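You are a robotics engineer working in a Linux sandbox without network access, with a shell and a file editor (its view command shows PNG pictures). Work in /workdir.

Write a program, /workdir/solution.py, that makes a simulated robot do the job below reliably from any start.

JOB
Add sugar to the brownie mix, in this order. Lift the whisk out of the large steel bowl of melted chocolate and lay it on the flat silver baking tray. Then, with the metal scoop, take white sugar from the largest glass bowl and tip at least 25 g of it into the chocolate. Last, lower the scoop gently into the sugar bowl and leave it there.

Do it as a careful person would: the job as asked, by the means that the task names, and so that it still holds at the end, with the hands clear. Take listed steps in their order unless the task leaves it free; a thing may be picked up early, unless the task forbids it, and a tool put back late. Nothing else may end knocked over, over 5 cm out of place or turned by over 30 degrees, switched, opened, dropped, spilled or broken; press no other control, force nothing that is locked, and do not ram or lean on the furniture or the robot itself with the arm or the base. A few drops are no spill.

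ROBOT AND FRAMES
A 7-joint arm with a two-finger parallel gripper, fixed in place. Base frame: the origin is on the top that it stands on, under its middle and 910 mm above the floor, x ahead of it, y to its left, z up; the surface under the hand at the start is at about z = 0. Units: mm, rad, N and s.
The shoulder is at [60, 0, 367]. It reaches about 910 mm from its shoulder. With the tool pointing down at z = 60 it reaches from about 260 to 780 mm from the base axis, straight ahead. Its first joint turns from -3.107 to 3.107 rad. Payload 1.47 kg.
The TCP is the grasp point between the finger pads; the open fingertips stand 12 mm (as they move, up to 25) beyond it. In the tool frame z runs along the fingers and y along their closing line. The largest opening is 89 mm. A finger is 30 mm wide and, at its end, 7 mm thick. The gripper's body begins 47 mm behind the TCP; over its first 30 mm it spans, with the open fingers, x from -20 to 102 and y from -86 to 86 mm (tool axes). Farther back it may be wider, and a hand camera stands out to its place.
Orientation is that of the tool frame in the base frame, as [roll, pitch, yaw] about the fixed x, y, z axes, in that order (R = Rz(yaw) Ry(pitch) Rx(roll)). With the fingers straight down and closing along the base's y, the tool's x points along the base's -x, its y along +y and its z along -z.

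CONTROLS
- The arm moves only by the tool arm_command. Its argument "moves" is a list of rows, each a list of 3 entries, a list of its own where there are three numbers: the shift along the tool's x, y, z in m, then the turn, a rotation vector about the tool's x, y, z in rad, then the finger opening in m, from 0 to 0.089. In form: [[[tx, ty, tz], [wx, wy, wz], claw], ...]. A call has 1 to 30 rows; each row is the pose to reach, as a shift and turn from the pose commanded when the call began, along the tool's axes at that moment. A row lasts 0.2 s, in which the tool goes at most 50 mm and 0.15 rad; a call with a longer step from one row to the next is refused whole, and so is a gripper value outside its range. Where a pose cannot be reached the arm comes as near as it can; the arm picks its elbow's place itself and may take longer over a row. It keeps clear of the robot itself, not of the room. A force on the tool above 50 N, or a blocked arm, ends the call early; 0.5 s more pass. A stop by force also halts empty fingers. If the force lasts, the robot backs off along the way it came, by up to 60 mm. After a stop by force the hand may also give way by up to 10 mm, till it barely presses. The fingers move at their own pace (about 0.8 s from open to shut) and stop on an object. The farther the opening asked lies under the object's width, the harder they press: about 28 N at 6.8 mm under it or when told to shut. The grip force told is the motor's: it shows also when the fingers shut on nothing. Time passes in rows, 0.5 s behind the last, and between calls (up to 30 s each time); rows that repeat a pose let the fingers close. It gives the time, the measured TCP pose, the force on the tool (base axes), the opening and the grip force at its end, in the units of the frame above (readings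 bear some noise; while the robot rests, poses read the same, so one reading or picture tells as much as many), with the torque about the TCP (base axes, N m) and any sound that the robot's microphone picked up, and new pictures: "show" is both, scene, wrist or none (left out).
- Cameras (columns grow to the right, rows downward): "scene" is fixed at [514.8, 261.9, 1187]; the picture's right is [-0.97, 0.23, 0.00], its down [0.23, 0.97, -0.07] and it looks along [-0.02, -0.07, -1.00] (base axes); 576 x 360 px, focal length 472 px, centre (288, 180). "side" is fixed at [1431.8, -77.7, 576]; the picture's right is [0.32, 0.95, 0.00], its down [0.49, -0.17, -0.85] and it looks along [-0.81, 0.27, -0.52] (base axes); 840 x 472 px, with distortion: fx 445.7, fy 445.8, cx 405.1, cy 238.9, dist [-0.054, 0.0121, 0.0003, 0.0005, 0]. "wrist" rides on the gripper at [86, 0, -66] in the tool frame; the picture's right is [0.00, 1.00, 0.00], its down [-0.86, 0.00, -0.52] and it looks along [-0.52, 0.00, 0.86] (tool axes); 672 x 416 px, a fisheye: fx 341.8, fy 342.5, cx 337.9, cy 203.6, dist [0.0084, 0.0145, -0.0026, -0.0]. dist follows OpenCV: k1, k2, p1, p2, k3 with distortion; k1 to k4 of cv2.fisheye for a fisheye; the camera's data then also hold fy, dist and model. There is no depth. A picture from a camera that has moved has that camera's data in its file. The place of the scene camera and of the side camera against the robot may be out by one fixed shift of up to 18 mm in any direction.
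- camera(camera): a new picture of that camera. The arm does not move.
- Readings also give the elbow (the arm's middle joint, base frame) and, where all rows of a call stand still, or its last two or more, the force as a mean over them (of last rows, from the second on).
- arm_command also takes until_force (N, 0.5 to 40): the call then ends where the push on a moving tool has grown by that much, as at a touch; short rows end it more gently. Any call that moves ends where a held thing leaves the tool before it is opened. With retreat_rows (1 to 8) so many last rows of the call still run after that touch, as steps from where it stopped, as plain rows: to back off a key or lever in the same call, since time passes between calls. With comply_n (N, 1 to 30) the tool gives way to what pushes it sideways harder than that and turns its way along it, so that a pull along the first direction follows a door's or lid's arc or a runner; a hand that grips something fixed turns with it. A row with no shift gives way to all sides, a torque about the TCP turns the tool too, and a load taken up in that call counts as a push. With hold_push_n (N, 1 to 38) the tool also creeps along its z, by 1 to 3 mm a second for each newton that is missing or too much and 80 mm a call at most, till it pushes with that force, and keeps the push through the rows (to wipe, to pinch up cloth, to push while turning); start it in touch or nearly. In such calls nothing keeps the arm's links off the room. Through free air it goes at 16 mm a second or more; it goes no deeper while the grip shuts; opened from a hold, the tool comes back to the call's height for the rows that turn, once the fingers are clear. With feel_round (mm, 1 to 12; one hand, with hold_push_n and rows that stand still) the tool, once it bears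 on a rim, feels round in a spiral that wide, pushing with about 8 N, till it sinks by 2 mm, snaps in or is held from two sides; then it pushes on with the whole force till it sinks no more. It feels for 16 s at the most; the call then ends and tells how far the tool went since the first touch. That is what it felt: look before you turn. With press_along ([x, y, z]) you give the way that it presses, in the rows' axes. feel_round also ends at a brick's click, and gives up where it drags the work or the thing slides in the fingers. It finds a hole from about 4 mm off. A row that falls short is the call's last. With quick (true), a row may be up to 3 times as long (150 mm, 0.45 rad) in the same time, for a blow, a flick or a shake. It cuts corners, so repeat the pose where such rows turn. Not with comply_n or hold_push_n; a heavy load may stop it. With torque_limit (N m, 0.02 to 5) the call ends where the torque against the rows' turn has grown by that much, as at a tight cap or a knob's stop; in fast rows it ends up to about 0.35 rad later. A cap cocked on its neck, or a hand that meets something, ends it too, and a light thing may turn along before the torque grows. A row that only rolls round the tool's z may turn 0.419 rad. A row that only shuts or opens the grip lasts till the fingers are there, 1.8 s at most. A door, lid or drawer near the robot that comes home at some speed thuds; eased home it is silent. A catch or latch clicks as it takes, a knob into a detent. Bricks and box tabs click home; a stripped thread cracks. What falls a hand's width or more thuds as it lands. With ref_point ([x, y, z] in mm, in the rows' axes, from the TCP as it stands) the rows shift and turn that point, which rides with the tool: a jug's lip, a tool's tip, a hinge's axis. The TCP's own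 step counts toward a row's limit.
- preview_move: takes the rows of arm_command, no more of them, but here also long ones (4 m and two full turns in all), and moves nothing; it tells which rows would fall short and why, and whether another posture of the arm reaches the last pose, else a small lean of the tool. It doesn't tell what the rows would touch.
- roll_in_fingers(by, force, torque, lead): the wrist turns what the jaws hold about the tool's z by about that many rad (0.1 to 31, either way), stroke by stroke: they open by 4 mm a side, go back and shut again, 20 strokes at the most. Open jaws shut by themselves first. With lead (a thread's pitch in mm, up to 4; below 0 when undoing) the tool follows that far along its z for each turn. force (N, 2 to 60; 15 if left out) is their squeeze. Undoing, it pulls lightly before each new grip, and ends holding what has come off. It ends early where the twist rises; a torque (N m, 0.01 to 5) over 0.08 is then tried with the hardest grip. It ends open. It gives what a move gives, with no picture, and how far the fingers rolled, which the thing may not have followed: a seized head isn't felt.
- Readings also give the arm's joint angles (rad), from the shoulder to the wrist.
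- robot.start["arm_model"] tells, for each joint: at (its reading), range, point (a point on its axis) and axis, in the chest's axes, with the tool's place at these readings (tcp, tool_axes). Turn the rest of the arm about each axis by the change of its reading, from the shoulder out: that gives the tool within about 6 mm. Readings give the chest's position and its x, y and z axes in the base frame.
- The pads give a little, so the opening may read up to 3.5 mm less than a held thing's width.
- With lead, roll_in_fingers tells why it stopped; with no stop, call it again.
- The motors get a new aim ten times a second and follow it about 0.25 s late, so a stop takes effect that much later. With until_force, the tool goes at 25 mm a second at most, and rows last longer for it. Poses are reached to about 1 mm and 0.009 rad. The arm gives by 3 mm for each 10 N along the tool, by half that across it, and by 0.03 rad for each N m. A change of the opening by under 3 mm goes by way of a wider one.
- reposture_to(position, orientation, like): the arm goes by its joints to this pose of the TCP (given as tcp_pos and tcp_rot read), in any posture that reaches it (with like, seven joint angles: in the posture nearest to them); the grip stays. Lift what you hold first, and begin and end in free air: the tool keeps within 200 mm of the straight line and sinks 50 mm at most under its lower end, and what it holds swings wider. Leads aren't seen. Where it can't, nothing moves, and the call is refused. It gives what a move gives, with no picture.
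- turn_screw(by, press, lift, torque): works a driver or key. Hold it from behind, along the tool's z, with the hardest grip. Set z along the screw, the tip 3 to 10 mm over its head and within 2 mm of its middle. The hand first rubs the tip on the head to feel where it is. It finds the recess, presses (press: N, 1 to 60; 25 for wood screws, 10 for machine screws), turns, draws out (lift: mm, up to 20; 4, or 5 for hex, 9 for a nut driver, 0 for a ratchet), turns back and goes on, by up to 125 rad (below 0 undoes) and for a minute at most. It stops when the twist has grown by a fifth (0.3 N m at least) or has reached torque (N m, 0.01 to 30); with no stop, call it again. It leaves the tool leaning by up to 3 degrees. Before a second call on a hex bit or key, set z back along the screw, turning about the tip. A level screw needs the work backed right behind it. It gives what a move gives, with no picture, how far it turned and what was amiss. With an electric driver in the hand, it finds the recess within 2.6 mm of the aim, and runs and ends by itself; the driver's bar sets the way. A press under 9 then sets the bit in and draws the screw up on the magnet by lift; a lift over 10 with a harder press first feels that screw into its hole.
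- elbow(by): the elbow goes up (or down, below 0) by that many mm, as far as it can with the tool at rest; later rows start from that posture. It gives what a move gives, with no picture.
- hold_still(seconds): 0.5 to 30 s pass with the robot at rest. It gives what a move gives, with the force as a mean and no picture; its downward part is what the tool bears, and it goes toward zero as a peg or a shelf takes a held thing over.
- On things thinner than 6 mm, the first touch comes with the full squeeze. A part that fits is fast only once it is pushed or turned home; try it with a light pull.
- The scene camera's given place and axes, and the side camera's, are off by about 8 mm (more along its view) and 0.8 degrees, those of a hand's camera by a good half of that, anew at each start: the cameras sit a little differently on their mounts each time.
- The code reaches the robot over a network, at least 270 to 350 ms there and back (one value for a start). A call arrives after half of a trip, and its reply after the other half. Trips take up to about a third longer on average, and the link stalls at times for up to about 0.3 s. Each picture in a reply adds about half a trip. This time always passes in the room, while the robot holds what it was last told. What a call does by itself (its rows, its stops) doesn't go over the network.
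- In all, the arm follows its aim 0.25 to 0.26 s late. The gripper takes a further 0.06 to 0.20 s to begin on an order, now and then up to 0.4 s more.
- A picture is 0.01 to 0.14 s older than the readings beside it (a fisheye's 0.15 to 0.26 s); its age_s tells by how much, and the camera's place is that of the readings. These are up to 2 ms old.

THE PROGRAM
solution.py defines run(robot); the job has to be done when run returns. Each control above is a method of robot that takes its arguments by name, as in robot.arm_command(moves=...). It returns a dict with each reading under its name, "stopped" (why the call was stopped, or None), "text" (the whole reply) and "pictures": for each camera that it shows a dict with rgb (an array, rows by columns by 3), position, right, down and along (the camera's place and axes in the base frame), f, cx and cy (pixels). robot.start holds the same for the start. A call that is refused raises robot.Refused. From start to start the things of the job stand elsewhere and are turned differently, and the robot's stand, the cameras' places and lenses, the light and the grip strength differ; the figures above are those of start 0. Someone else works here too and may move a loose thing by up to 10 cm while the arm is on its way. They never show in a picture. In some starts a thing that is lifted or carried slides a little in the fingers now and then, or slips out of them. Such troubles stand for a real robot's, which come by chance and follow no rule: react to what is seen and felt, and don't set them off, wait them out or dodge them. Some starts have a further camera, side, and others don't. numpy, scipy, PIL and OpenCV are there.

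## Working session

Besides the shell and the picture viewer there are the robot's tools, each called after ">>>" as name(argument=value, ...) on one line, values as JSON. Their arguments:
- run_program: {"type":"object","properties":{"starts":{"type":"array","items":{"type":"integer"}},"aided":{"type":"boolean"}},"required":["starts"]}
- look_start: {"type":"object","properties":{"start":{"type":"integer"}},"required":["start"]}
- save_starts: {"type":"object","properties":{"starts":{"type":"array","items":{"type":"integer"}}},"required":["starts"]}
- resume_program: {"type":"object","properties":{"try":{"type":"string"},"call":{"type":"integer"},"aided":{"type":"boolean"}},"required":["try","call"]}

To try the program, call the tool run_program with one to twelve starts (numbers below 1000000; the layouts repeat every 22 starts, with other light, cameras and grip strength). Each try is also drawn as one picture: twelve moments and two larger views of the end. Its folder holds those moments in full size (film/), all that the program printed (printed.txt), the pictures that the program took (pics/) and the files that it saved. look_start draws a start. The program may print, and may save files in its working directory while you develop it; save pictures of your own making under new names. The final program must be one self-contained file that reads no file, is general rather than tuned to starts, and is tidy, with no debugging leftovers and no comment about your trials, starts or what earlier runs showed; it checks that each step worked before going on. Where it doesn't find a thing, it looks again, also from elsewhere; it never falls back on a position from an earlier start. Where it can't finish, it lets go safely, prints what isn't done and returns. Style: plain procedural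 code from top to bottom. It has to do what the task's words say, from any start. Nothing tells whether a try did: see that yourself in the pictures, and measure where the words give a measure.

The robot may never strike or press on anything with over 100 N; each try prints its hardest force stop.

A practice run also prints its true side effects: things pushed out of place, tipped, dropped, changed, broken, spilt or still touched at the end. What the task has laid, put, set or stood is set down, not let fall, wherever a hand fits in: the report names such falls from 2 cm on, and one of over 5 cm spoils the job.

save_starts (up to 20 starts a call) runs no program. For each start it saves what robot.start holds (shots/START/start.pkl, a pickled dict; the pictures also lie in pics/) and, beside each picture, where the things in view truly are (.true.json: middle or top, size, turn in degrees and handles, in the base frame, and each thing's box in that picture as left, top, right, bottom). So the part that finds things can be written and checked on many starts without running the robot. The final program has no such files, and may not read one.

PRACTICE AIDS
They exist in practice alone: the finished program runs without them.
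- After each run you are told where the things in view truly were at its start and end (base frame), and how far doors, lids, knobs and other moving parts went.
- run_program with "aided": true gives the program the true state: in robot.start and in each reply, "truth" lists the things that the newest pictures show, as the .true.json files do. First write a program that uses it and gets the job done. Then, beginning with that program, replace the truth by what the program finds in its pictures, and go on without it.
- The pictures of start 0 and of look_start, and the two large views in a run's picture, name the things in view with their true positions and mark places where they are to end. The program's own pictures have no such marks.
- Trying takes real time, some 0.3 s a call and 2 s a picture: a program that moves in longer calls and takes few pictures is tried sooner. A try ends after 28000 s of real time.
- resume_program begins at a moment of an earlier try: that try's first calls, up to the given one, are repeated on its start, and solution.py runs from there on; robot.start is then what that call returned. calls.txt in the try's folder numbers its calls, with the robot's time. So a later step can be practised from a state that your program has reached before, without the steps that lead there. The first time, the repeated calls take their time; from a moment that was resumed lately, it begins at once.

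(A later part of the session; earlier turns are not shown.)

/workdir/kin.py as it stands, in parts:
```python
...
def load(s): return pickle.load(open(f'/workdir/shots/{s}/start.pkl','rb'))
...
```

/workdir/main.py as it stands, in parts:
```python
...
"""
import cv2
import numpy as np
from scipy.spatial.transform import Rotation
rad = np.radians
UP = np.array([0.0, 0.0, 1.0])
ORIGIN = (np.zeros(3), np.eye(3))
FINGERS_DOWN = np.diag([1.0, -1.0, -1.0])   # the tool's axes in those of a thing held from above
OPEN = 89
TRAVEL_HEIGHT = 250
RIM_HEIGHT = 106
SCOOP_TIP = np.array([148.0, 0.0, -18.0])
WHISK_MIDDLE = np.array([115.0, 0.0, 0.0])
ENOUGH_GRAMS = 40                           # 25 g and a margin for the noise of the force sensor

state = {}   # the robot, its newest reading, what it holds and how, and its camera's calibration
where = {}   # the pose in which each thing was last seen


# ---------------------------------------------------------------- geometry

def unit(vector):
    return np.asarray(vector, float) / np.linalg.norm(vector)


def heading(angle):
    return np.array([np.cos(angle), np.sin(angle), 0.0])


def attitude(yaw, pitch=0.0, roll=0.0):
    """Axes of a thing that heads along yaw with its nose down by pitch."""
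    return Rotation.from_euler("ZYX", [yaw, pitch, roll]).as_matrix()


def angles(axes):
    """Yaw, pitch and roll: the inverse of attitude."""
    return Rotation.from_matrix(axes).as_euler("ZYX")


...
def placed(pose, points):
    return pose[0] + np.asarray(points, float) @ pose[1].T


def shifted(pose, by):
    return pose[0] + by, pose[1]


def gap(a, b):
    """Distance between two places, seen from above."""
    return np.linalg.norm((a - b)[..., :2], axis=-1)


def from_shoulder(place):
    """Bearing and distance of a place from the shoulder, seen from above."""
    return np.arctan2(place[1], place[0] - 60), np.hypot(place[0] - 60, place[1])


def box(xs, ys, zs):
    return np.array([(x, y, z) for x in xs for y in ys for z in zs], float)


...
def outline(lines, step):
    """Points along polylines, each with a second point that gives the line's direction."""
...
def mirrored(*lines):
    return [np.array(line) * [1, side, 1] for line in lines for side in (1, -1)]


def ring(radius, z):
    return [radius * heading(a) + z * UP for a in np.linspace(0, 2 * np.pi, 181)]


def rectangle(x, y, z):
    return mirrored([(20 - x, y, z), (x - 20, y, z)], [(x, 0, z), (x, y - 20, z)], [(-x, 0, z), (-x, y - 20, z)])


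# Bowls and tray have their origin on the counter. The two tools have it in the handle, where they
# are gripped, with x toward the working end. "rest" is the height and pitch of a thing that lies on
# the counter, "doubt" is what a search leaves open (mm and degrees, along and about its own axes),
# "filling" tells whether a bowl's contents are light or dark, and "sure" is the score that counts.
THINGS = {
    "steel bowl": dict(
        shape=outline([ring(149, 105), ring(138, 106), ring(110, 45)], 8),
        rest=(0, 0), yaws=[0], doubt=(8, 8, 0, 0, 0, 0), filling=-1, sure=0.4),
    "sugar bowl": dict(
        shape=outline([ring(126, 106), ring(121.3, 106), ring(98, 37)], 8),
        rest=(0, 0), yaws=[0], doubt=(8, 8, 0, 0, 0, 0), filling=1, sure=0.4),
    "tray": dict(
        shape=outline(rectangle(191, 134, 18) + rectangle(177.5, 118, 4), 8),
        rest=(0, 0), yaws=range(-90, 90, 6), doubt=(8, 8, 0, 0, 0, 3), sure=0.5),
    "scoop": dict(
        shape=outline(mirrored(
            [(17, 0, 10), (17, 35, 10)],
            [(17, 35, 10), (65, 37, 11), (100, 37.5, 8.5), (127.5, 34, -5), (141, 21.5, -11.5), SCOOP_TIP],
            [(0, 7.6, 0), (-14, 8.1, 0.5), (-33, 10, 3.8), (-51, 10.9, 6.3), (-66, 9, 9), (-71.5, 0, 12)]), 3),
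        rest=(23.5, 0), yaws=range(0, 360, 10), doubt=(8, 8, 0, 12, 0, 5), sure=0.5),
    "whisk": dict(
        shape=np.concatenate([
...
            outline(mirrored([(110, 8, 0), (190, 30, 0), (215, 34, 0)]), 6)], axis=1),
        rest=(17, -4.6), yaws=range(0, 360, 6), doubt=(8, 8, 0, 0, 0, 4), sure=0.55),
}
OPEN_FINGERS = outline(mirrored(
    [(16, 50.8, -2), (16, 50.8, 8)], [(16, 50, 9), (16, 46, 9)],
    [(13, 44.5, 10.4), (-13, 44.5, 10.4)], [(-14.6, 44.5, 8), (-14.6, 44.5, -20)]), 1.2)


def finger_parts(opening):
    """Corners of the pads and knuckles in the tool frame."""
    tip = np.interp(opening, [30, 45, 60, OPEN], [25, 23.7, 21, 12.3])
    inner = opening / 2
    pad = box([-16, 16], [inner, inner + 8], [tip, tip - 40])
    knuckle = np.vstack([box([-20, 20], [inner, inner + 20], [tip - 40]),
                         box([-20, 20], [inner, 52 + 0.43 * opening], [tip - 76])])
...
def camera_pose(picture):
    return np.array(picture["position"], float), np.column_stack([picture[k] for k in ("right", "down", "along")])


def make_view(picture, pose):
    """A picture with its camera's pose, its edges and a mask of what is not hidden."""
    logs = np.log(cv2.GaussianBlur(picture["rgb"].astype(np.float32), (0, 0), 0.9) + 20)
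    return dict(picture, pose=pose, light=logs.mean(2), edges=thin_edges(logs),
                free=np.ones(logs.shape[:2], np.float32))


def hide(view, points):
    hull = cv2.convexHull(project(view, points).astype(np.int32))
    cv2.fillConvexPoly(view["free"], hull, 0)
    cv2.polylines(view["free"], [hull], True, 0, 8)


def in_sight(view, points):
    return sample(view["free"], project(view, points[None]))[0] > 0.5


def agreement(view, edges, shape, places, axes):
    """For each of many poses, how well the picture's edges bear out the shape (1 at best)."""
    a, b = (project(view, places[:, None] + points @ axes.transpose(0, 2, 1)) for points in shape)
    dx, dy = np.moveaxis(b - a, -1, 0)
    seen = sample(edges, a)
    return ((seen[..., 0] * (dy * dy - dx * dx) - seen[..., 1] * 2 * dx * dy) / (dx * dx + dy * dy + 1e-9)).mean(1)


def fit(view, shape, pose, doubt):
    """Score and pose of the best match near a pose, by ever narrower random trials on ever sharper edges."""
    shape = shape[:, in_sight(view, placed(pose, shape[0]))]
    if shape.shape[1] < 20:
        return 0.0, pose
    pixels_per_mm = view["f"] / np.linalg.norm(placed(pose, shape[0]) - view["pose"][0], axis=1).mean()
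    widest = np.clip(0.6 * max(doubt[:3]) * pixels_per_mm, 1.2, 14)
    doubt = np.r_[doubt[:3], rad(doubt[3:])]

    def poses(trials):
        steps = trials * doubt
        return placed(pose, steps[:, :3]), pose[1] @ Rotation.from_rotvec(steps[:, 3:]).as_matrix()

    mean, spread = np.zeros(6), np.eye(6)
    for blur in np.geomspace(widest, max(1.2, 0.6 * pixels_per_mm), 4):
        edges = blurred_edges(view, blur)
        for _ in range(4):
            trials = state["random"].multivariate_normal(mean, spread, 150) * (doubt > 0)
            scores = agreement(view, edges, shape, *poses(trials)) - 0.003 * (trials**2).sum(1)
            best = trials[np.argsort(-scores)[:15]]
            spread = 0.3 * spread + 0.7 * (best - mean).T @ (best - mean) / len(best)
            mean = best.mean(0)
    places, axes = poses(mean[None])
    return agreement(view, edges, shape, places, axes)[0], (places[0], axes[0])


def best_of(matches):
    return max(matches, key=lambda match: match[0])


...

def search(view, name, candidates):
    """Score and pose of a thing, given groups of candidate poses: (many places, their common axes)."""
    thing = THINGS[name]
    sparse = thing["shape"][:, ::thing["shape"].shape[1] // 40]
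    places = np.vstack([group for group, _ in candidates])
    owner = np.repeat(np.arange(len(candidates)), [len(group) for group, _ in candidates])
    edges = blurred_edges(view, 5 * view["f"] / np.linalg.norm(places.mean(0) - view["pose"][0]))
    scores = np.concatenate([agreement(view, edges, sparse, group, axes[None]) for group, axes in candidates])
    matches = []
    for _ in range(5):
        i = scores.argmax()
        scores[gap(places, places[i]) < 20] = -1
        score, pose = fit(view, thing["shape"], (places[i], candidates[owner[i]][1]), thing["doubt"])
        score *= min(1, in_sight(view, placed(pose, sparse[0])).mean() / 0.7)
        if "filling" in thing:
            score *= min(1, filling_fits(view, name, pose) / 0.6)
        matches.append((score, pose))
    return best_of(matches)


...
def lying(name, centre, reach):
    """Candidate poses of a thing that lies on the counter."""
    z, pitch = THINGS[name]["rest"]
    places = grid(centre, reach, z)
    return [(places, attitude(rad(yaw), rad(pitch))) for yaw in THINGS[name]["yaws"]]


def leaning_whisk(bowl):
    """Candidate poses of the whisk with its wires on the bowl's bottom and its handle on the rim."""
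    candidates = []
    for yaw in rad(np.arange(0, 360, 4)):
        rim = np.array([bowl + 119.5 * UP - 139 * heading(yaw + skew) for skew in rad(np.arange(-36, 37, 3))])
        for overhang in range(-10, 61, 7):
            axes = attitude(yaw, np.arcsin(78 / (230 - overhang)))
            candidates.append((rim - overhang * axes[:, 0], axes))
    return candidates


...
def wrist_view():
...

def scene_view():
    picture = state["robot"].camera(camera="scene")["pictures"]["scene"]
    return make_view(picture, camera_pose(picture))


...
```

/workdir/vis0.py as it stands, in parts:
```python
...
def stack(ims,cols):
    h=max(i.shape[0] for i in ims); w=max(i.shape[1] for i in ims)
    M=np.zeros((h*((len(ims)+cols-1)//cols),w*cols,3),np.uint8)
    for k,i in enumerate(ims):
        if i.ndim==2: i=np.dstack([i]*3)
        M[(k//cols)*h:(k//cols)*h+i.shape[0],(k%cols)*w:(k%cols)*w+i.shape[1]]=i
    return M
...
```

```bash
cd /workdir; cp main.py main_v0.py; python - <<'E'
s=open('main.py').read()
s=s.replace('''import cv2
import numpy''','''from itertools import product

import cv2
import numpy''')
s=s.replace('''TRAVEL_HEIGHT = 250
RIM_HEIGHT = 106
SCOOP_TIP = np.array([148.0, 0.0, -18.0])
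WHISK_MIDDLE = np.array([115.0, 0.0, 0.0])
ENOUGH_GRAMS = 40                           # 25 g and a margin for the noise of the force sensor
''','''TRAVEL_HEIGHT = 250
RIM_HEIGHT = 106
SCOOP_TIP = np.array([148.0, 0.0, -18.0])
WHISK_MIDDLE = np.array([115.0, 0.0, 0.0])
WHISK_LEVER = 230                           # from the grip to where the wires bear
ENOUGH_GRAMS = 40                           # 25 g and a margin for the noise of the force sensor
LOOKOUTS = np.array([(450, 0, 0), (700, 280, 0), (330, 280, 0), (750, -80, 0), (400, -280, 0)], float)

# Ways of the scoop's tip: (mm beyond the bowl's middle, height, degrees nose down).
HOVER = (85, 175, -14)
DIP = [(20, 160, 20), (-41, 130, 57), (-41, 55, 57)]
DIG = [(-41, 8, 57), (1, 8, 42), (52, 8, 30), (70, 12, 26), (82, 21, 21), (94, 35, 13), (102, 52, 5),
       (106, 72, 0), (110, 100, -8)]
POUR = [(0, 140, 0), (-10, 105, 20), (-20, 85, 45), (-20, 85, 70), (-20, 95, 95)]
''')
i=s.index('# Bowls and tray have their origin'); j=s.index('OPEN_FINGERS =')
s=s[:i]+'''# Bowls and tray have their origin on the counter. The two tools have it in the handle, where they
# are gripped, with x toward the working end. "rest" is the height and pitch of a thing that lies on
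# the counter, "doubt" is what a search leaves open (mm and degrees, along and about its own axes),
# "filling" tells whether a bowl's contents are light or dark, and "sure" is the score that counts.
THINGS = {
    "steel bowl": dict(
        shape=outline([ring(149, 105), ring(138, 106), ring(110, 45)], 8),
        rest=(0, 0), yaws=[0], doubt=(8, 8, 0, 0, 0, 0), filling=-1, sure=0.4, radius=150),
    "sugar bowl": dict(
        shape=outline([ring(126, 106), ring(121.3, 106), ring(98, 37)], 8),
        rest=(0, 0), yaws=[0], doubt=(8, 8, 0, 0, 0, 0), filling=1, sure=0.4, radius=128),
    "tray": dict(
        shape=outline(rectangle(191, 134, 18) + rectangle(177.5, 118, 4), 8),
        rest=(0, 0), yaws=range(-90, 90, 6), doubt=(8, 8, 0, 0, 0, 3), sure=0.45),
    "scoop": dict(
        shape=outline(mirrored(
            [(17, 0, 10), (17, 35, 10)],
            [(17, 35, 10), (65, 37, 11), (100, 37.5, 8.5), (127.5, 34, -5), (141, 21.5, -11.5), SCOOP_TIP],
            [(0, 7.6, 0), (-14, 8.1, 0.5), (-33, 10, 3.8), (-51, 10.9, 6.3), (-66, 9, 9), (-71.5, 0, 12)]), 3),
        rest=(23.5, 0), yaws=range(0, 360, 10), doubt=(8, 8, 0, 12, 0, 5), sure=0.56),
    "whisk": dict(
        shape=np.concatenate([
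            outline(mirrored([(-42, 12.3, 0), (35, 12.4, 0), (70, 11, 0), (102, 8.5, 0)]), 3),
            outline(mirrored([(-47, 0, 0), (-46, 9, 0)]), 1.2),
            outline(mirrored([(110, 8, 0), (190, 30, 0), (215, 34, 0)]), 6)], axis=1),
        rest=(17, -4.6), yaws=range(0, 360, 6), doubt=(8, 8, 0, 0, 0, 4), sure=0.62),
}

# How a tool is gripped: the opening on the way in, the hand's lean toward the working end, how far
# the TCP stays above the handle's axis, the lowest the fingers may go, the places along the handle,
# what a look from close by may still correct, and how far the fingers slide forward before they shut.
GRIPS = {
    "whisk": dict(claw=OPEN, lean=10, above=8, floor=7, along=(0, -14, -28), doubt=(0, 3, 0, 0, 0, 2), slide=0),
    "scoop": dict(claw=38, lean=0, above=4, floor=2.5, along=(0,), doubt=(3, 3, 0, 5, 0, 2), slide=8),
}
HAND_BODY = np.vstack([box([-38, 0, 38], [-51, 0, 51], [-75, -110, -150]),
                       box([-60], [-35, 0, 35], [-75, -125]), box([70, 105], [-18, 18], [-60, -100])])
'''+s[j:]
s=s.replace('''    places, axes = poses(mean[None])
    return agreement(view, edges, shape, places, axes)[0], (places[0], axes[0])
''','''    places, axes = poses(mean[None])
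    return agreement(view, edges, shape, places, axes)[0] - 0.003 * mean @ mean, (places[0], axes[0])
''')
s=s.replace('''def search(view, name, candidates):
    """Score and pose of a thing, given groups of candidate poses: (many places, their common axes)."""''','''def search(view, name, candidates):
    """Score and pose of a thing, given groups of candidate poses: (many places, their common axes)."""''')
s=s.replace('''        score *= min(1, in_sight(view, placed(pose, sparse[0])).mean() / 0.7)
        if "filling" in thing:
''','''        score *= min(1, in_sight(view, placed(pose, sparse[0])).mean() / view.get("share", 0.7))
        if "filling" in thing and "share" not in view:
''')
s=s.replace("np.arcsin(78 / (230 - overhang))","np.arcsin(78 / (WHISK_LEVER - overhang))")
i=s.index('def scene_view():')
s=s[:i]+'''def scene_view(reply):
    picture = reply["pictures"]["scene"]
    return make_view(picture, camera_pose(picture))


# ---------------------------------------------------------------- the arm

def tool():
    reading = state["reading"]
    return np.array(reading["tcp_pos"], float), Rotation.from_euler("xyz", reading["tcp_rot"]).as_matrix()


def opening():
    return state["reading"]["opening"]


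def forward(joints):
    """The tool's pose at these joint angles, and a point and direction of each joint's axis."""
    arm = state["arm"]
    turns = Rotation.from_rotvec(arm["axis"] * (joints - arm["at"])[:, None]).as_matrix()
    link, points, axes = (arm["chest"], np.eye(3)), [], []
    for point, axis, turn in zip(arm["point"], arm["axis"], turns):
        points.append(placed(link, point))
        axes.append(link[1] @ axis)
        link = compose(link, (point - turn @ point, turn))
    return compose(link, (arm["tcp"], arm["tool_axes"].T)), np.array(points), np.array(axes)


def solve_joints(pose, joints):
    """Miss in mm and joint angles for a tool pose, with the elbow up and the joints off their stops."""
    low, high = state["arm"]["range"].T
    for turn in range(80):
        reached, points, axes = forward(joints)
        error = np.r_[(pose[0] - reached[0]) / 300, Rotation.from_matrix(pose[1] @ reached[1].T).as_rotvec()]
        jacobian = np.vstack([np.cross(axes, reached[0] - points).T / 300, axes.T])
        damped = jacobian.T @ np.linalg.inv(jacobian @ jacobian.T + 1e-3 * np.eye(6))
        ease = np.clip(joints, low + 0.35, high - 0.35) - joints
        ease[2] -= 0.3 * joints[2]
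        step = damped @ error + (turn < 65) * (np.eye(7) - damped @ jacobian) @ ease
        joints = np.clip(joints + step / max(1, np.abs(step).max() / 0.3), low + 0.03, high - 0.03)
    return 300 * np.linalg.norm(error), joints


def posture(pose):
    """Miss in mm and joint angles of the most natural posture for a tool pose."""
    bearing = from_shoulder(pose[0])[0]
    wrist = (bearing - np.arctan2(-pose[1][0, 1], pose[1][1, 1])) % (2 * np.pi) - np.pi
    seeds = [np.array([bearing, 0.2, 0, 2, 0, 1, np.clip(last, -2.8, 2.8)])
             for last in (wrist, wrist - np.sign(wrist) * 2 * np.pi) if abs(last) < 3.8]
    return min((solve_joints(pose, seed) for seed in seeds),
               key=lambda found: found[0] + abs(found[1][2]) + 0.3 * abs(found[1][6]))


def reachable(pose):
    """Whether the arm gets to a tool pose with a little to spare."""
    bearing, distance = from_shoulder(pose[0])
    return posture(shifted(pose, heading(bearing) * (10 if distance > 450 else -10)))[0] < 1.5


def within_reach(pose):
    """The tool pose, drawn toward the shoulder if it is too far out."""
    inward = -heading(from_shoulder(pose[0])[0])
    for distance in range(0, 200, 10):
        if reachable(shifted(pose, distance * inward)):
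            return shifted(pose, distance * inward)
    raise RuntimeError("a place is out of reach")


def note(reading):
    """Takes in the reply to a move and makes sure that a held thing is still between the fingers."""
    state["reading"] = reading
    name = state["held"]
    if name and opening() < 8:
        state["held"] = None
        where[name] = compose(tool(), state["hold"])
        raise RuntimeError(f"the {name} is not in the fingers")


def move(poses, step=40, turn=0.12, touch=None):
    """Leads the tool straight through poses, at most step and turn per row. A push of touch N ends it: True."""
    way = [tool()]
    for goal in poses:
        last = way[-1]
        spin = Rotation.from_matrix(last[1].T @ goal[1]).as_rotvec()
        count = int(max(np.linalg.norm(goal[0] - last[0]) / step, np.linalg.norm(spin) / turn)) + 1
        way += [(last[0] + share * (goal[0] - last[0]), last[1] @ Rotation.from_rotvec(share * spin).as_matrix())
                for share in np.arange(1, count + 1) / count]
    size = min(30, int(2.9 / turn))
    for first in range(1, len(way), size):
        part = way[first:first + size]
        rows = [[(shift / 1000).tolist(), Rotation.from_matrix(axes).as_rotvec().tolist(), state["claw"] / 1000]
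                for shift, axes in (compose(inverse(tool()), pose) for pose in part)]
        note(state["robot"].arm_command(moves=rows, **({"until_force": touch} if touch else {})))
        if state["reading"]["stopped"] and touch:
            return True
        if state["reading"]["stopped"] or np.linalg.norm(tool()[0] - part[-1][0]) > 12:
            raise RuntimeError(f"the arm fell short ({state['reading']['stopped'] or 'out of reach'})")
    return False


def set_fingers(width):
    state["claw"] = width
    note(state["robot"].arm_command(moves=[[[0, 0, 0], [0, 0, 0], width / 1000]] * 2))


def drawn_back(pose, distance):
    return shifted(pose, -distance * pose[1][:, 2])


def raised_to(pose, height):
    return shifted(pose, max(0, height - pose[0][2]) * UP)


def swing_to(pose):
    """Goes to a tool pose by the joints."""
    note(state["robot"].reposture_to(position=pose[0].tolist(), like=posture(pose)[1].tolist(),
                                     orientation=Rotation.from_matrix(pose[1]).as_euler("xyz").tolist()))


def travel(pose):
    """Goes to a tool pose above everything on the counter, turning the wrist whichever way it must."""
    if tool()[0][2] < TRAVEL_HEIGHT - 30:
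        move([within_reach(raised_to(tool(), TRAVEL_HEIGHT))], step=25)
    above = within_reach(raised_to(pose, TRAVEL_HEIGHT))
    try:
        swing_to(above)
    except state["robot"].Refused:
        swing_to((np.array([450.0, 0.0, 420.0]), FINGERS_DOWN))
        swing_to(above)
    if np.linalg.norm(pose[0] - tool()[0]) > 5:
        move([pose], step=30)


def carry(pose):
    """Takes a held thing smoothly to a tool pose; the wrist swings round only where it would run out of turn."""
    here = tool()
    if abs(posture(pose)[1][6] - state["reading"]["joint angles"][6]) > 2.6:
        return travel(pose)
    spin = Rotation.from_matrix(here[1].T @ pose[1]).as_rotvec()
    halfway = (here[0] + pose[0]) / 2, here[1] @ Rotation.from_rotvec(spin / 2).as_matrix()
    move([within_reach(halfway), pose], step=22, turn=0.09)


def holding(pose):
    """The tool pose that gives the held thing this pose."""
    return compose(pose, inverse(state["hold"]))


def weight(seconds):
    """What the hand bears in grams, but for the sensor's offset."""
    note(state["robot"].hold_still(seconds=seconds))
    return -state["reading"]["mean force"][2] / 9.81e-3


def back_off():
    """Gets a low hand clear: upward with a held thing, backward without one."""
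    if state["held"]:
        move([within_reach(shifted(tool(), max(0, 140 - lowest_held()) * UP))], step=10)
    elif tool()[0][2] < TRAVEL_HEIGHT - 30:
        move([drawn_back(tool(), 50)], step=15)
        move([within_reach(drawn_back(tool(), 90))])


def lowest_held():
    return placed(compose(tool(), state["hold"]), THINGS[state["held"]]["shape"][0])[:, 2].min() - 15


def release(width):
    where[state["held"]] = compose(tool(), state["hold"])
    state["held"] = None
    set_fingers(width)
    back_off()


# ---------------------------------------------------------------- finding things

def middle(name, pose):
    return placed(pose, THINGS[name]["shape"][0].mean(0))


def look_down(place):
    """Brings the wrist camera over a place, or as near to that as is easy for the arm."""
    if opening() < OPEN - 2:
        set_fingers(OPEN)
    bearing, distance = from_shoulder(place)
    short = distance - np.clip(distance, 300, 740)
    axes = attitude(bearing - np.pi / 2) @ attitude(0, 0, np.arctan2(short, 470)) @ FINGERS_DOWN
    travel(compose((np.r_[place[:2], 470] - short * heading(bearing), axes), inverse(state["mount"])))


def spot(name, place):
    """The pose of a thing around a place in a new wrist picture, or None."""
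    view = wrist_view()
    if state["held"]:
        hide(view, placed(compose(view["tool"], state["hold"]), THINGS[state["held"]]["shape"][0]))
        view["share"] = 0.25
    score, pose = search(view, name, lying(name, place, 120 if state["held"] else 280))
    matches = [(score - THINGS[name]["sure"], pose)]
    for leaner, bowl, candidates in (("whisk", "steel bowl", leaning_whisk), ("scoop", "sugar bowl", leaning_scoop)):
        if name == leaner and gap(where[bowl][0], place) < 250:
            score, pose = search(view, name, candidates(where[bowl][0]))
            matches.append((score - 0.48, pose))
    margin, pose = best_of(matches)
    return pose if margin > 0 else None


def glimpse(name, view):
    """Notes where the scene camera sees a thing, if it does."""
    score, pose = search(view, name, lying(name, (580, 120), 450))
    if score > 0.45:
        where[name] = pose
    return score > 0.45


def guesses(name):
    """Where to look: where the thing was, then by turns where the scene camera sees it and all over the counter."""
    if name in where:
        yield middle(name, where[name])
    for place in LOOKOUTS:
        if glimpse(name, scene_view(state["robot"].camera(camera="scene"))):
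            yield middle(name, where[name])
        yield place


def locate(name, go_over=look_down):
    """Finds a thing from right above it; go_over takes the hand over a place."""
    for place in guesses(name):
        for _ in range(3):
            go_over(place)
            pose = spot(name, place)
            if pose is None:
                break
            where[name] = pose
            if gap(middle(name, pose), place) < 60:
                return
            place = middle(name, pose)
    raise RuntimeError(f"the {name} is not to be seen")


# ---------------------------------------------------------------- picking up

def clearance(points):
    """The least distance of some points from the walls of the two bowls."""
    return min(np.maximum(np.abs(gap(points, where[bowl][0]) - THINGS[bowl]["radius"] + 8) - 8,
                          points[:, 2] - RIM_HEIGHT).min() for bowl in ("steel bowl", "sugar bowl") if bowl in where)


def plan_grip(name):
    """The tool's pose in the frame of a thing: as upright as the bowls and the arm's reach allow."""
    grip, (place, axes) = GRIPS[name], where[name]
    hand = np.vstack(finger_parts(grip["claw"]) + finger_parts(20) + [HAND_BODY])
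    level = attitude(*angles(axes)[:2])
    options = []
    for along, roll, lean in product(grip["along"], (0, -10, 10, -20, 20, -30, 30), (0, 12, -12)):
        turned = level @ attitude(0, 0, rad(roll)) @ attitude(0, -rad(grip["lean"] + lean)) @ FINGERS_DOWN
        pose = drawn_back((place + along * level[:, 0], turned), grip["above"])
        pose = drawn_back(pose, max(0, grip["floor"] - placed(pose, hand)[:, 2].min()) / -turned[2, 2])
        room = min(10, clearance(placed(pose, hand)))
        options.append((room - 0.15 * abs(roll) - 0.25 * abs(lean) - 0.1 * abs(along), pose))
    for _, pose in sorted(options, key=lambda option: -option[0]):
        if reachable(pose) and reachable(drawn_back(pose, 110)):
            return compose(inverse(where[name]), pose)
    raise RuntimeError(f"the {name} is out of reach")


def confirm(name):
    """Makes sure from close by that a thing is still where it was, and corrects its pose."""
    score, pose = fit(wrist_view(), THINGS[name]["shape"], where[name], GRIPS[name]["doubt"])
    if score < 0.4:
        raise RuntimeError(f"the {name} is no longer where it was")
    where[name] = pose


def pick_up(name):
    """Grips a tool that has just been located, looking again on the way down."""
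    grip = GRIPS[name]
    plan = plan_grip(name)
    behind = shifted(plan, [-1.5 * grip["slide"], 0, 0])
    travel(drawn_back(compose(where[name], behind), 110))
    set_fingers(grip["claw"])
    confirm(name)
    plan = plan_grip(name)
    behind = shifted(plan, [-1.5 * grip["slide"], 0, 0])
    move([drawn_back(compose(where[name], behind), 60)], step=15)
    confirm(name)
    goal = compose(where[name], behind)
    if move([goal], step=5, touch=5) and np.linalg.norm(tool()[0] - goal[0]) > 6:
        raise RuntimeError(f"the hand met something on its way to the {name}")
    confirm(name)
    state["hold"] = inverse(plan)
    if grip["slide"]:
        state["claw"] = 24
        move([compose(where[name], shifted(plan, [0.7 * grip["slide"], 0, 0]))], step=3)
    state["held"], state["taken at"] = name, tool()
    set_fingers(0)


# ---------------------------------------------------------------- the whisk

def whisk_on_tray():
    ends = placed(compose(inverse(where["tray"]), where["whisk"]), [(-45, 0, 0), (265, 0, 0)])
    return np.all(np.abs(ends) < (185, 125, 60))


def whisk_over_tray(place, height, pitch):
    """The tool pose that holds the whisk over a place, along the tray's diagonal."""
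    yaw = angles(where["tray"][1])[0] + rad(26)
    grip = np.r_[place[:2], height] - WHISK_MIDDLE[0] * heading(yaw)
    return within_reach(holding((grip, attitude(yaw, pitch))))


def lift_whisk():
    """Draws the whisk out slowly, so that it flings no chocolate, and lets it drip."""
    place, axes = state["hold"]
    state["hold"] = place, FINGERS_DOWN @ attitude(0, angles(FINGERS_DOWN @ axes)[1])
    move([within_reach(shifted(tool(), 60 * UP))], step=5)
    back_off()
    weight(3)


def lay_whisk():
    """Lowers the whisk till its wires touch the tray, then its handle too, and lets go."""
    locate("tray", lambda place: carry(whisk_over_tray(place, 165, 0)))
    place, pitch = where["tray"][0], 0.0
    move([whisk_over_tray(place, 85, pitch)], step=20)
    for _ in range(4):
        if not move([whisk_over_tray(place, 5, pitch)], step=3, touch=2):
            raise RuntimeError("the whisk did not touch the tray")
        height = compose(tool(), state["hold"])[0][2]
        if height < 32:
            return release(55)
        pitch -= min(height - 25, 50) / WHISK_LEVER
        move([whisk_over_tray(place, height, pitch)], step=5, turn=0.04)
    raise RuntimeError("the whisk does not come down on the tray")


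def move_whisk():
    if not state["held"]:
        locate("tray")
        locate("steel bowl")
        where.setdefault("whisk", where["steel bowl"])
        locate("whisk")
        if whisk_on_tray():
            return
        pick_up("whisk")
        lift_whisk()
    lay_whisk()
    locate("tray")
    locate("whisk")
    if not whisk_on_tray():
        raise RuntimeError("the whisk is not on the tray")


# ---------------------------------------------------------------- the sugar

def scoop_way(place, way, bearing=-90):
    """Tool poses that lead the scoop's tip along a way over a place, heading at a bearing from the arm's line."""
    yaw = from_shoulder(place)[0] + rad(bearing)
    poses = []
    for beyond, height, pitch in way:
        axes = attitude(yaw, rad(pitch))
        poses.append(holding((np.r_[place[:2], height] + beyond * heading(yaw) - axes @ SCOOP_TIP, axes)))
    return poses


def see_hold():
    """Finds how the scoop sits in the fingers now."""
    view = wrist_view()
    expected = compose(view["tool"], state["hold"])
    score, pose = best_of(
        fit(view, THINGS["scoop"]["shape"], (expected[0], expected[1] @ attitude(0, rad(pitch))), (3, 1.5, 3, 8, 5, 2))
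        for pitch in (0, 10, -10, 20))
    if score > 0.45:
        state["hold"] = compose(inverse(view["tool"]), pose)


def hover(place):
    """Brings the scoop over a place with its nose up, so that nothing falls out."""
    see_hold()
    carry(within_reach(scoop_way(place, [HOVER])[0]))
    see_hold()


def take_scoop():
    locate("sugar bowl")
    locate("scoop")
    pick_up("scoop")
    back_off()
    see_hold()
    travel(scoop_way(where["sugar bowl"][0], [HOVER])[0])


def fill_scoop():
    """Digs through the sugar and up the bowl's far side, till the scoop has got heavier."""
    for _ in range(3):
        locate("sugar bowl", hover)
        place = where["sugar bowl"][0]
        top = scoop_way(place, [HOVER])
        move(top, step=15)
        empty = weight(8)
        move(scoop_way(place, DIP), step=22)
        if move(scoop_way(place, DIG), step=5, turn=0.04, touch=20):
            raise RuntimeError("the scoop met something hard in the sugar bowl")
        move(top, step=8, turn=0.05)
        if weight(8) - empty > 25:
            return
    raise RuntimeError("the scoop takes up no sugar")


def pour():
    """Tips the scoop out low over the chocolate and tells how many grams left it."""
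    locate("steel bowl", hover)
    bowl = where["steel bowl"][0]
    for nearer, bearing in product((20, 45), (-90, -110, -130)):
        place = bowl - nearer * heading(from_shoulder(bowl)[0])
        top, way = scoop_way(place, [HOVER]), scoop_way(place, POUR, bearing)
        if all(reachable(pose) for pose in top + way):
            break
    else:
        raise RuntimeError("the chocolate is out of reach")
    move(top, step=15)
    full = weight(15)
    move(way, step=12, turn=0.06)
    weight(1.5)
    move(way[-2::-1] + top, step=20, turn=0.1)
    return full - weight(15)


def add_sugar():
    for _ in range(4):
        if not state["held"]:
            take_scoop()
        fill_scoop()
        state["grams"] += pour()
        if state["grams"] >= ENOUGH_GRAMS:
            return
    raise RuntimeError("too little sugar has gone into the chocolate")


def scoop_in_bowl():
    return gap(middle("scoop", where["scoop"]), where["sugar bowl"][0]) < 90


def leave_scoop():
    if not state["held"]:
        locate("scoop")
        if scoop_in_bowl():
            return
        take_scoop()
    locate("sugar bowl", hover)
    above, low, down = scoop_way(where["sugar bowl"][0], [(65, 130, 10), (65, 70, 20), (65, 10, 20)])
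    move([above, low], step=15, turn=0.08)
    move([down], step=3, touch=2)
    release(GRIPS["scoop"]["claw"])
    locate("scoop")
    if not scoop_in_bowl():
        raise RuntimeError("the scoop is not in the sugar bowl")


# ---------------------------------------------------------------- the job

def begin(robot):
    start = robot.start
    arm = {key: np.array(start["arm_model"][key], float) for key in ("at", "range", "point", "axis", "tcp", "tool_axes")}
    arm["axis"] /= np.linalg.norm(arm["axis"], axis=1, keepdims=True)
    arm["chest"] = np.array(start["chest position"], float)
    state.update(robot=robot, reading=start, arm=arm, claw=OPEN, held=None, grams=0.0, random=np.random.default_rng(0))
    state["mount"] = compose(inverse(tool()), camera_pose(start["pictures"]["wrist"]))
    state["mount error"], state["finger pictures"] = ORIGIN, [start["pictures"]["wrist"]["rgb"]]
    where.clear()
    view = scene_view(start)
    for name in ("tray", "steel bowl", "sugar bowl", "scoop"):
        glimpse(name, view)


def succeeds(step, tries):
    """Runs a step, and after a trouble again from a safe height."""
    for attempt in range(tries):
        try:
            if attempt:
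                back_off()
            step()
            return True
        except (RuntimeError, state["robot"].Refused) as trouble:
            print("Trouble:", trouble)
    return False


def let_go():
    """Sets a held thing down where it was taken from, and gets the hand clear."""
    back_off()
    if state["held"]:
        carry(within_reach(shifted(state["taken at"], 140 * UP)))
        move([shifted(state["taken at"], -5 * UP)], step=4, touch=3)
        release(GRIPS[state["held"]]["claw"])


def run(robot):
    begin(robot)
    steps = [(move_whisk, "laying the whisk on the tray"),
             (add_sugar, "tipping 25 g of sugar into the chocolate"),
             (leave_scoop, "leaving the scoop in the sugar bowl")]
    for number, (step, _) in enumerate(steps):
        if not succeeds(step, 6):
            succeeds(let_go, 2)
            print("Not done:", "; ".join(words for _, words in steps[number:]))
            return
    print(f"Done: about {state['grams']:.0f} g of sugar went into the chocolate.")
'''
open('main.py','w').write(s)
E
cat > dbg.py <<'E'


# ================================================================ debugging wrapper (not part of the final program)
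import pickle, time
np.set_printoptions(precision=0, suppress=True, linewidth=170)
D = dict(data=[], T={}, t0=time.time())
NAMES = {'steel balloon whisk': 'whisk', 'baking sheet': 'tray', 'flour scoop': 'scoop', 'large glass bowl of sugar': 'sugar bowl', 'large steel mixing bowl': 'steel bowl'}
def _truth(r):
    for t in r.get('truth') or []:
        k = NAMES.get(t['name'])
        if k: D['T'][k] = dict(t, c=np.array(t.get('centre', t.get('top')), float))
class Proxy:
    def __init__(self, robot): self.r = robot; self.start = robot.start; self.Refused = robot.Refused
    def __getattr__(self, k): return getattr(self.r, k)
    def camera(self, camera):
        r = self.r.camera(camera=camera); _truth(r)
        import inspect
        tag = '/'.join(f.function for f in inspect.stack()[2:7] if not f.function.startswith('_') and f.function != '<lambda>')
        D['data'].append(dict(tag=tag, cam=camera, pic=r['pictures'][camera], T=dict(D['T']), pose=tool(), opening=opening(), held=state['held'], hold=state.get('hold'), where=dict(where), mount=state['mount'], merr=state['mount error'], clock=state['reading']['clock']))
        return r
def _err(name, pose):
    t = D['T'].get(name)
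    if not t: return ''
    c = placed(pose, {'whisk': [115, 0, 0], 'scoop': [37, 1.5, -2.5]}.get(name, [0, 0, 0]))
    return str((c - t['c'])[:3 if name in GRIPS else 2])
LINE = []
def _flush(tag):
    print('%s t=%.0f r=%.0f' % (tag, state['reading']['clock'], time.time() - D['t0']), ' '.join(LINE)); LINE.clear()
_search0 = search
def search(view, name, candidates):
    s, p = _search0(view, name, candidates)
    if 'tool' in view and VERBOSE: LINE.append('%s:%.2f%s' % (name[:5], s, _err(name, p) if s > .4 else ''))
    return s, p
_weight0 = weight
def weight(seconds):
    w = _weight0(seconds)
    if seconds > 5: LINE.append('W%.0f' % w)
    return w
def _wrap(name):
    f = globals()[name]
    def _g(*a):
        try: return f(*a)
        finally:
            if state['held'] and name == 'pick_up': LINE.append('op%.1f hold%s%s' % (opening(), state['hold'][0], np.degrees(angles(FINGERS_DOWN @ state['hold'][1]))))
            if state['held'] == 'scoop' and name != 'pick_up': LINE.append('hold%s' % np.degrees(angles(FINGERS_DOWN @ state['hold'][1]))[1:])
            _flush(name)
    globals()[name] = _g
for _n in ('pick_up', 'lay_whisk', 'fill_scoop', 'pour', 'leave_scoop'): _wrap(_n)
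_release0 = release
def release(w):
    LINE.append('release z%.0f F%s' % (tool()[0][2], np.array(state['reading']['wrist_force']))); _release0(w)
VERBOSE = True
_run0 = run
def run(robot):
    _truth(robot.start)
    try: _run0(Proxy(robot))
    finally: pickle.dump(D['data'], open('data.pkl', 'wb'))
E
cat main.py dbg.py > solution.py; python - <<'E'
import pickle,numpy as np,time
import main as M
np.set_printoptions(precision=2,suppress=True,linewidth=170)
class R: pass
r=R(); r.start=pickle.load(open('shots/0/start.pkl','rb'))
t=time.time(); M.begin(r); print(time.time()-t, {k:v[0] for k,v in M.where.items()})
print(M.forward(np.array(r.start['joint angles']))[0][0], r.start['tcp_pos'])
M.state['reading']['opening']=89
M.travel=lambda p: print(p[0],p[1].round(2).tolist(),M.posture(p), M.compose(p,M.state['mount'])[1][:,2])
for k in M.where: M.look_down(M.where[k][0])
t=time.time(); print(M.plan_grip('scoop'),time.time()-t)
E
```

```text
3.875488519668579 {'tray': array([888.13,  -5.9 ,   0.  ]), 'steel bowl': array([680.17, 294.51,   0.  ]), 'sugar bowl': array([269.22, 170.48,   0.  ]), 'scoop': array([335.65, -35.86,  23.5 ])}
[368.28 -56.26 426.02] [368.2, -56.7, 425.5]
[780.5   -4.42 363.02] [[0.75, -0.01, 0.67], [-0.01, -1.0, -0.01], [0.67, 0.0, -0.75]] (np.float64(3.440500217437026e-13), array([-0.01,  0.42, -0.  ,  1.71, -0.  ,  0.28,  0.  ])) [ 0.18 -0.   -0.98]
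[644.75 278.48 368.45] [[0.77, 0.43, 0.47], [0.37, -0.9, 0.22], [0.52, 0.0, -0.86]] (np.float64(2.999653694940077e-13), array([ 0.44,  0.23, -0.  ,  1.85, -0.  ,  0.52,  0.  ])) [ 0. -0. -1.]
[257.01 161.45 371.14] [[0.69, 0.63, 0.36], [0.56, -0.78, 0.29], [0.46, 0.0, -0.89]] (np.float64(2.45636938666195e-13), array([ 0.69, -1.33, -0.  ,  2.93, -0.  ,  1.06,  0.01])) [-0.05 -0.04 -1.  ]
[314.37 -32.37 370.38] [[0.87, -0.13, 0.47], [-0.11, -0.99, -0.06], [0.48, 0.0, -0.88]] (np.float64(1.1089254222623737e-13), array([-0.12, -1.34, -0.  ,  2.94, -0.  ,  1.04,  0.01])) [-0.05  0.01 -1.  ]
(array([ 0.  , -0.83,  4.03]), array([[ 1.  , -0.  , -0.  ],
       [ 0.  , -0.98,  0.2 ],
       [-0.  , -0.2 , -0.98]])) 0.031238079071044922
```

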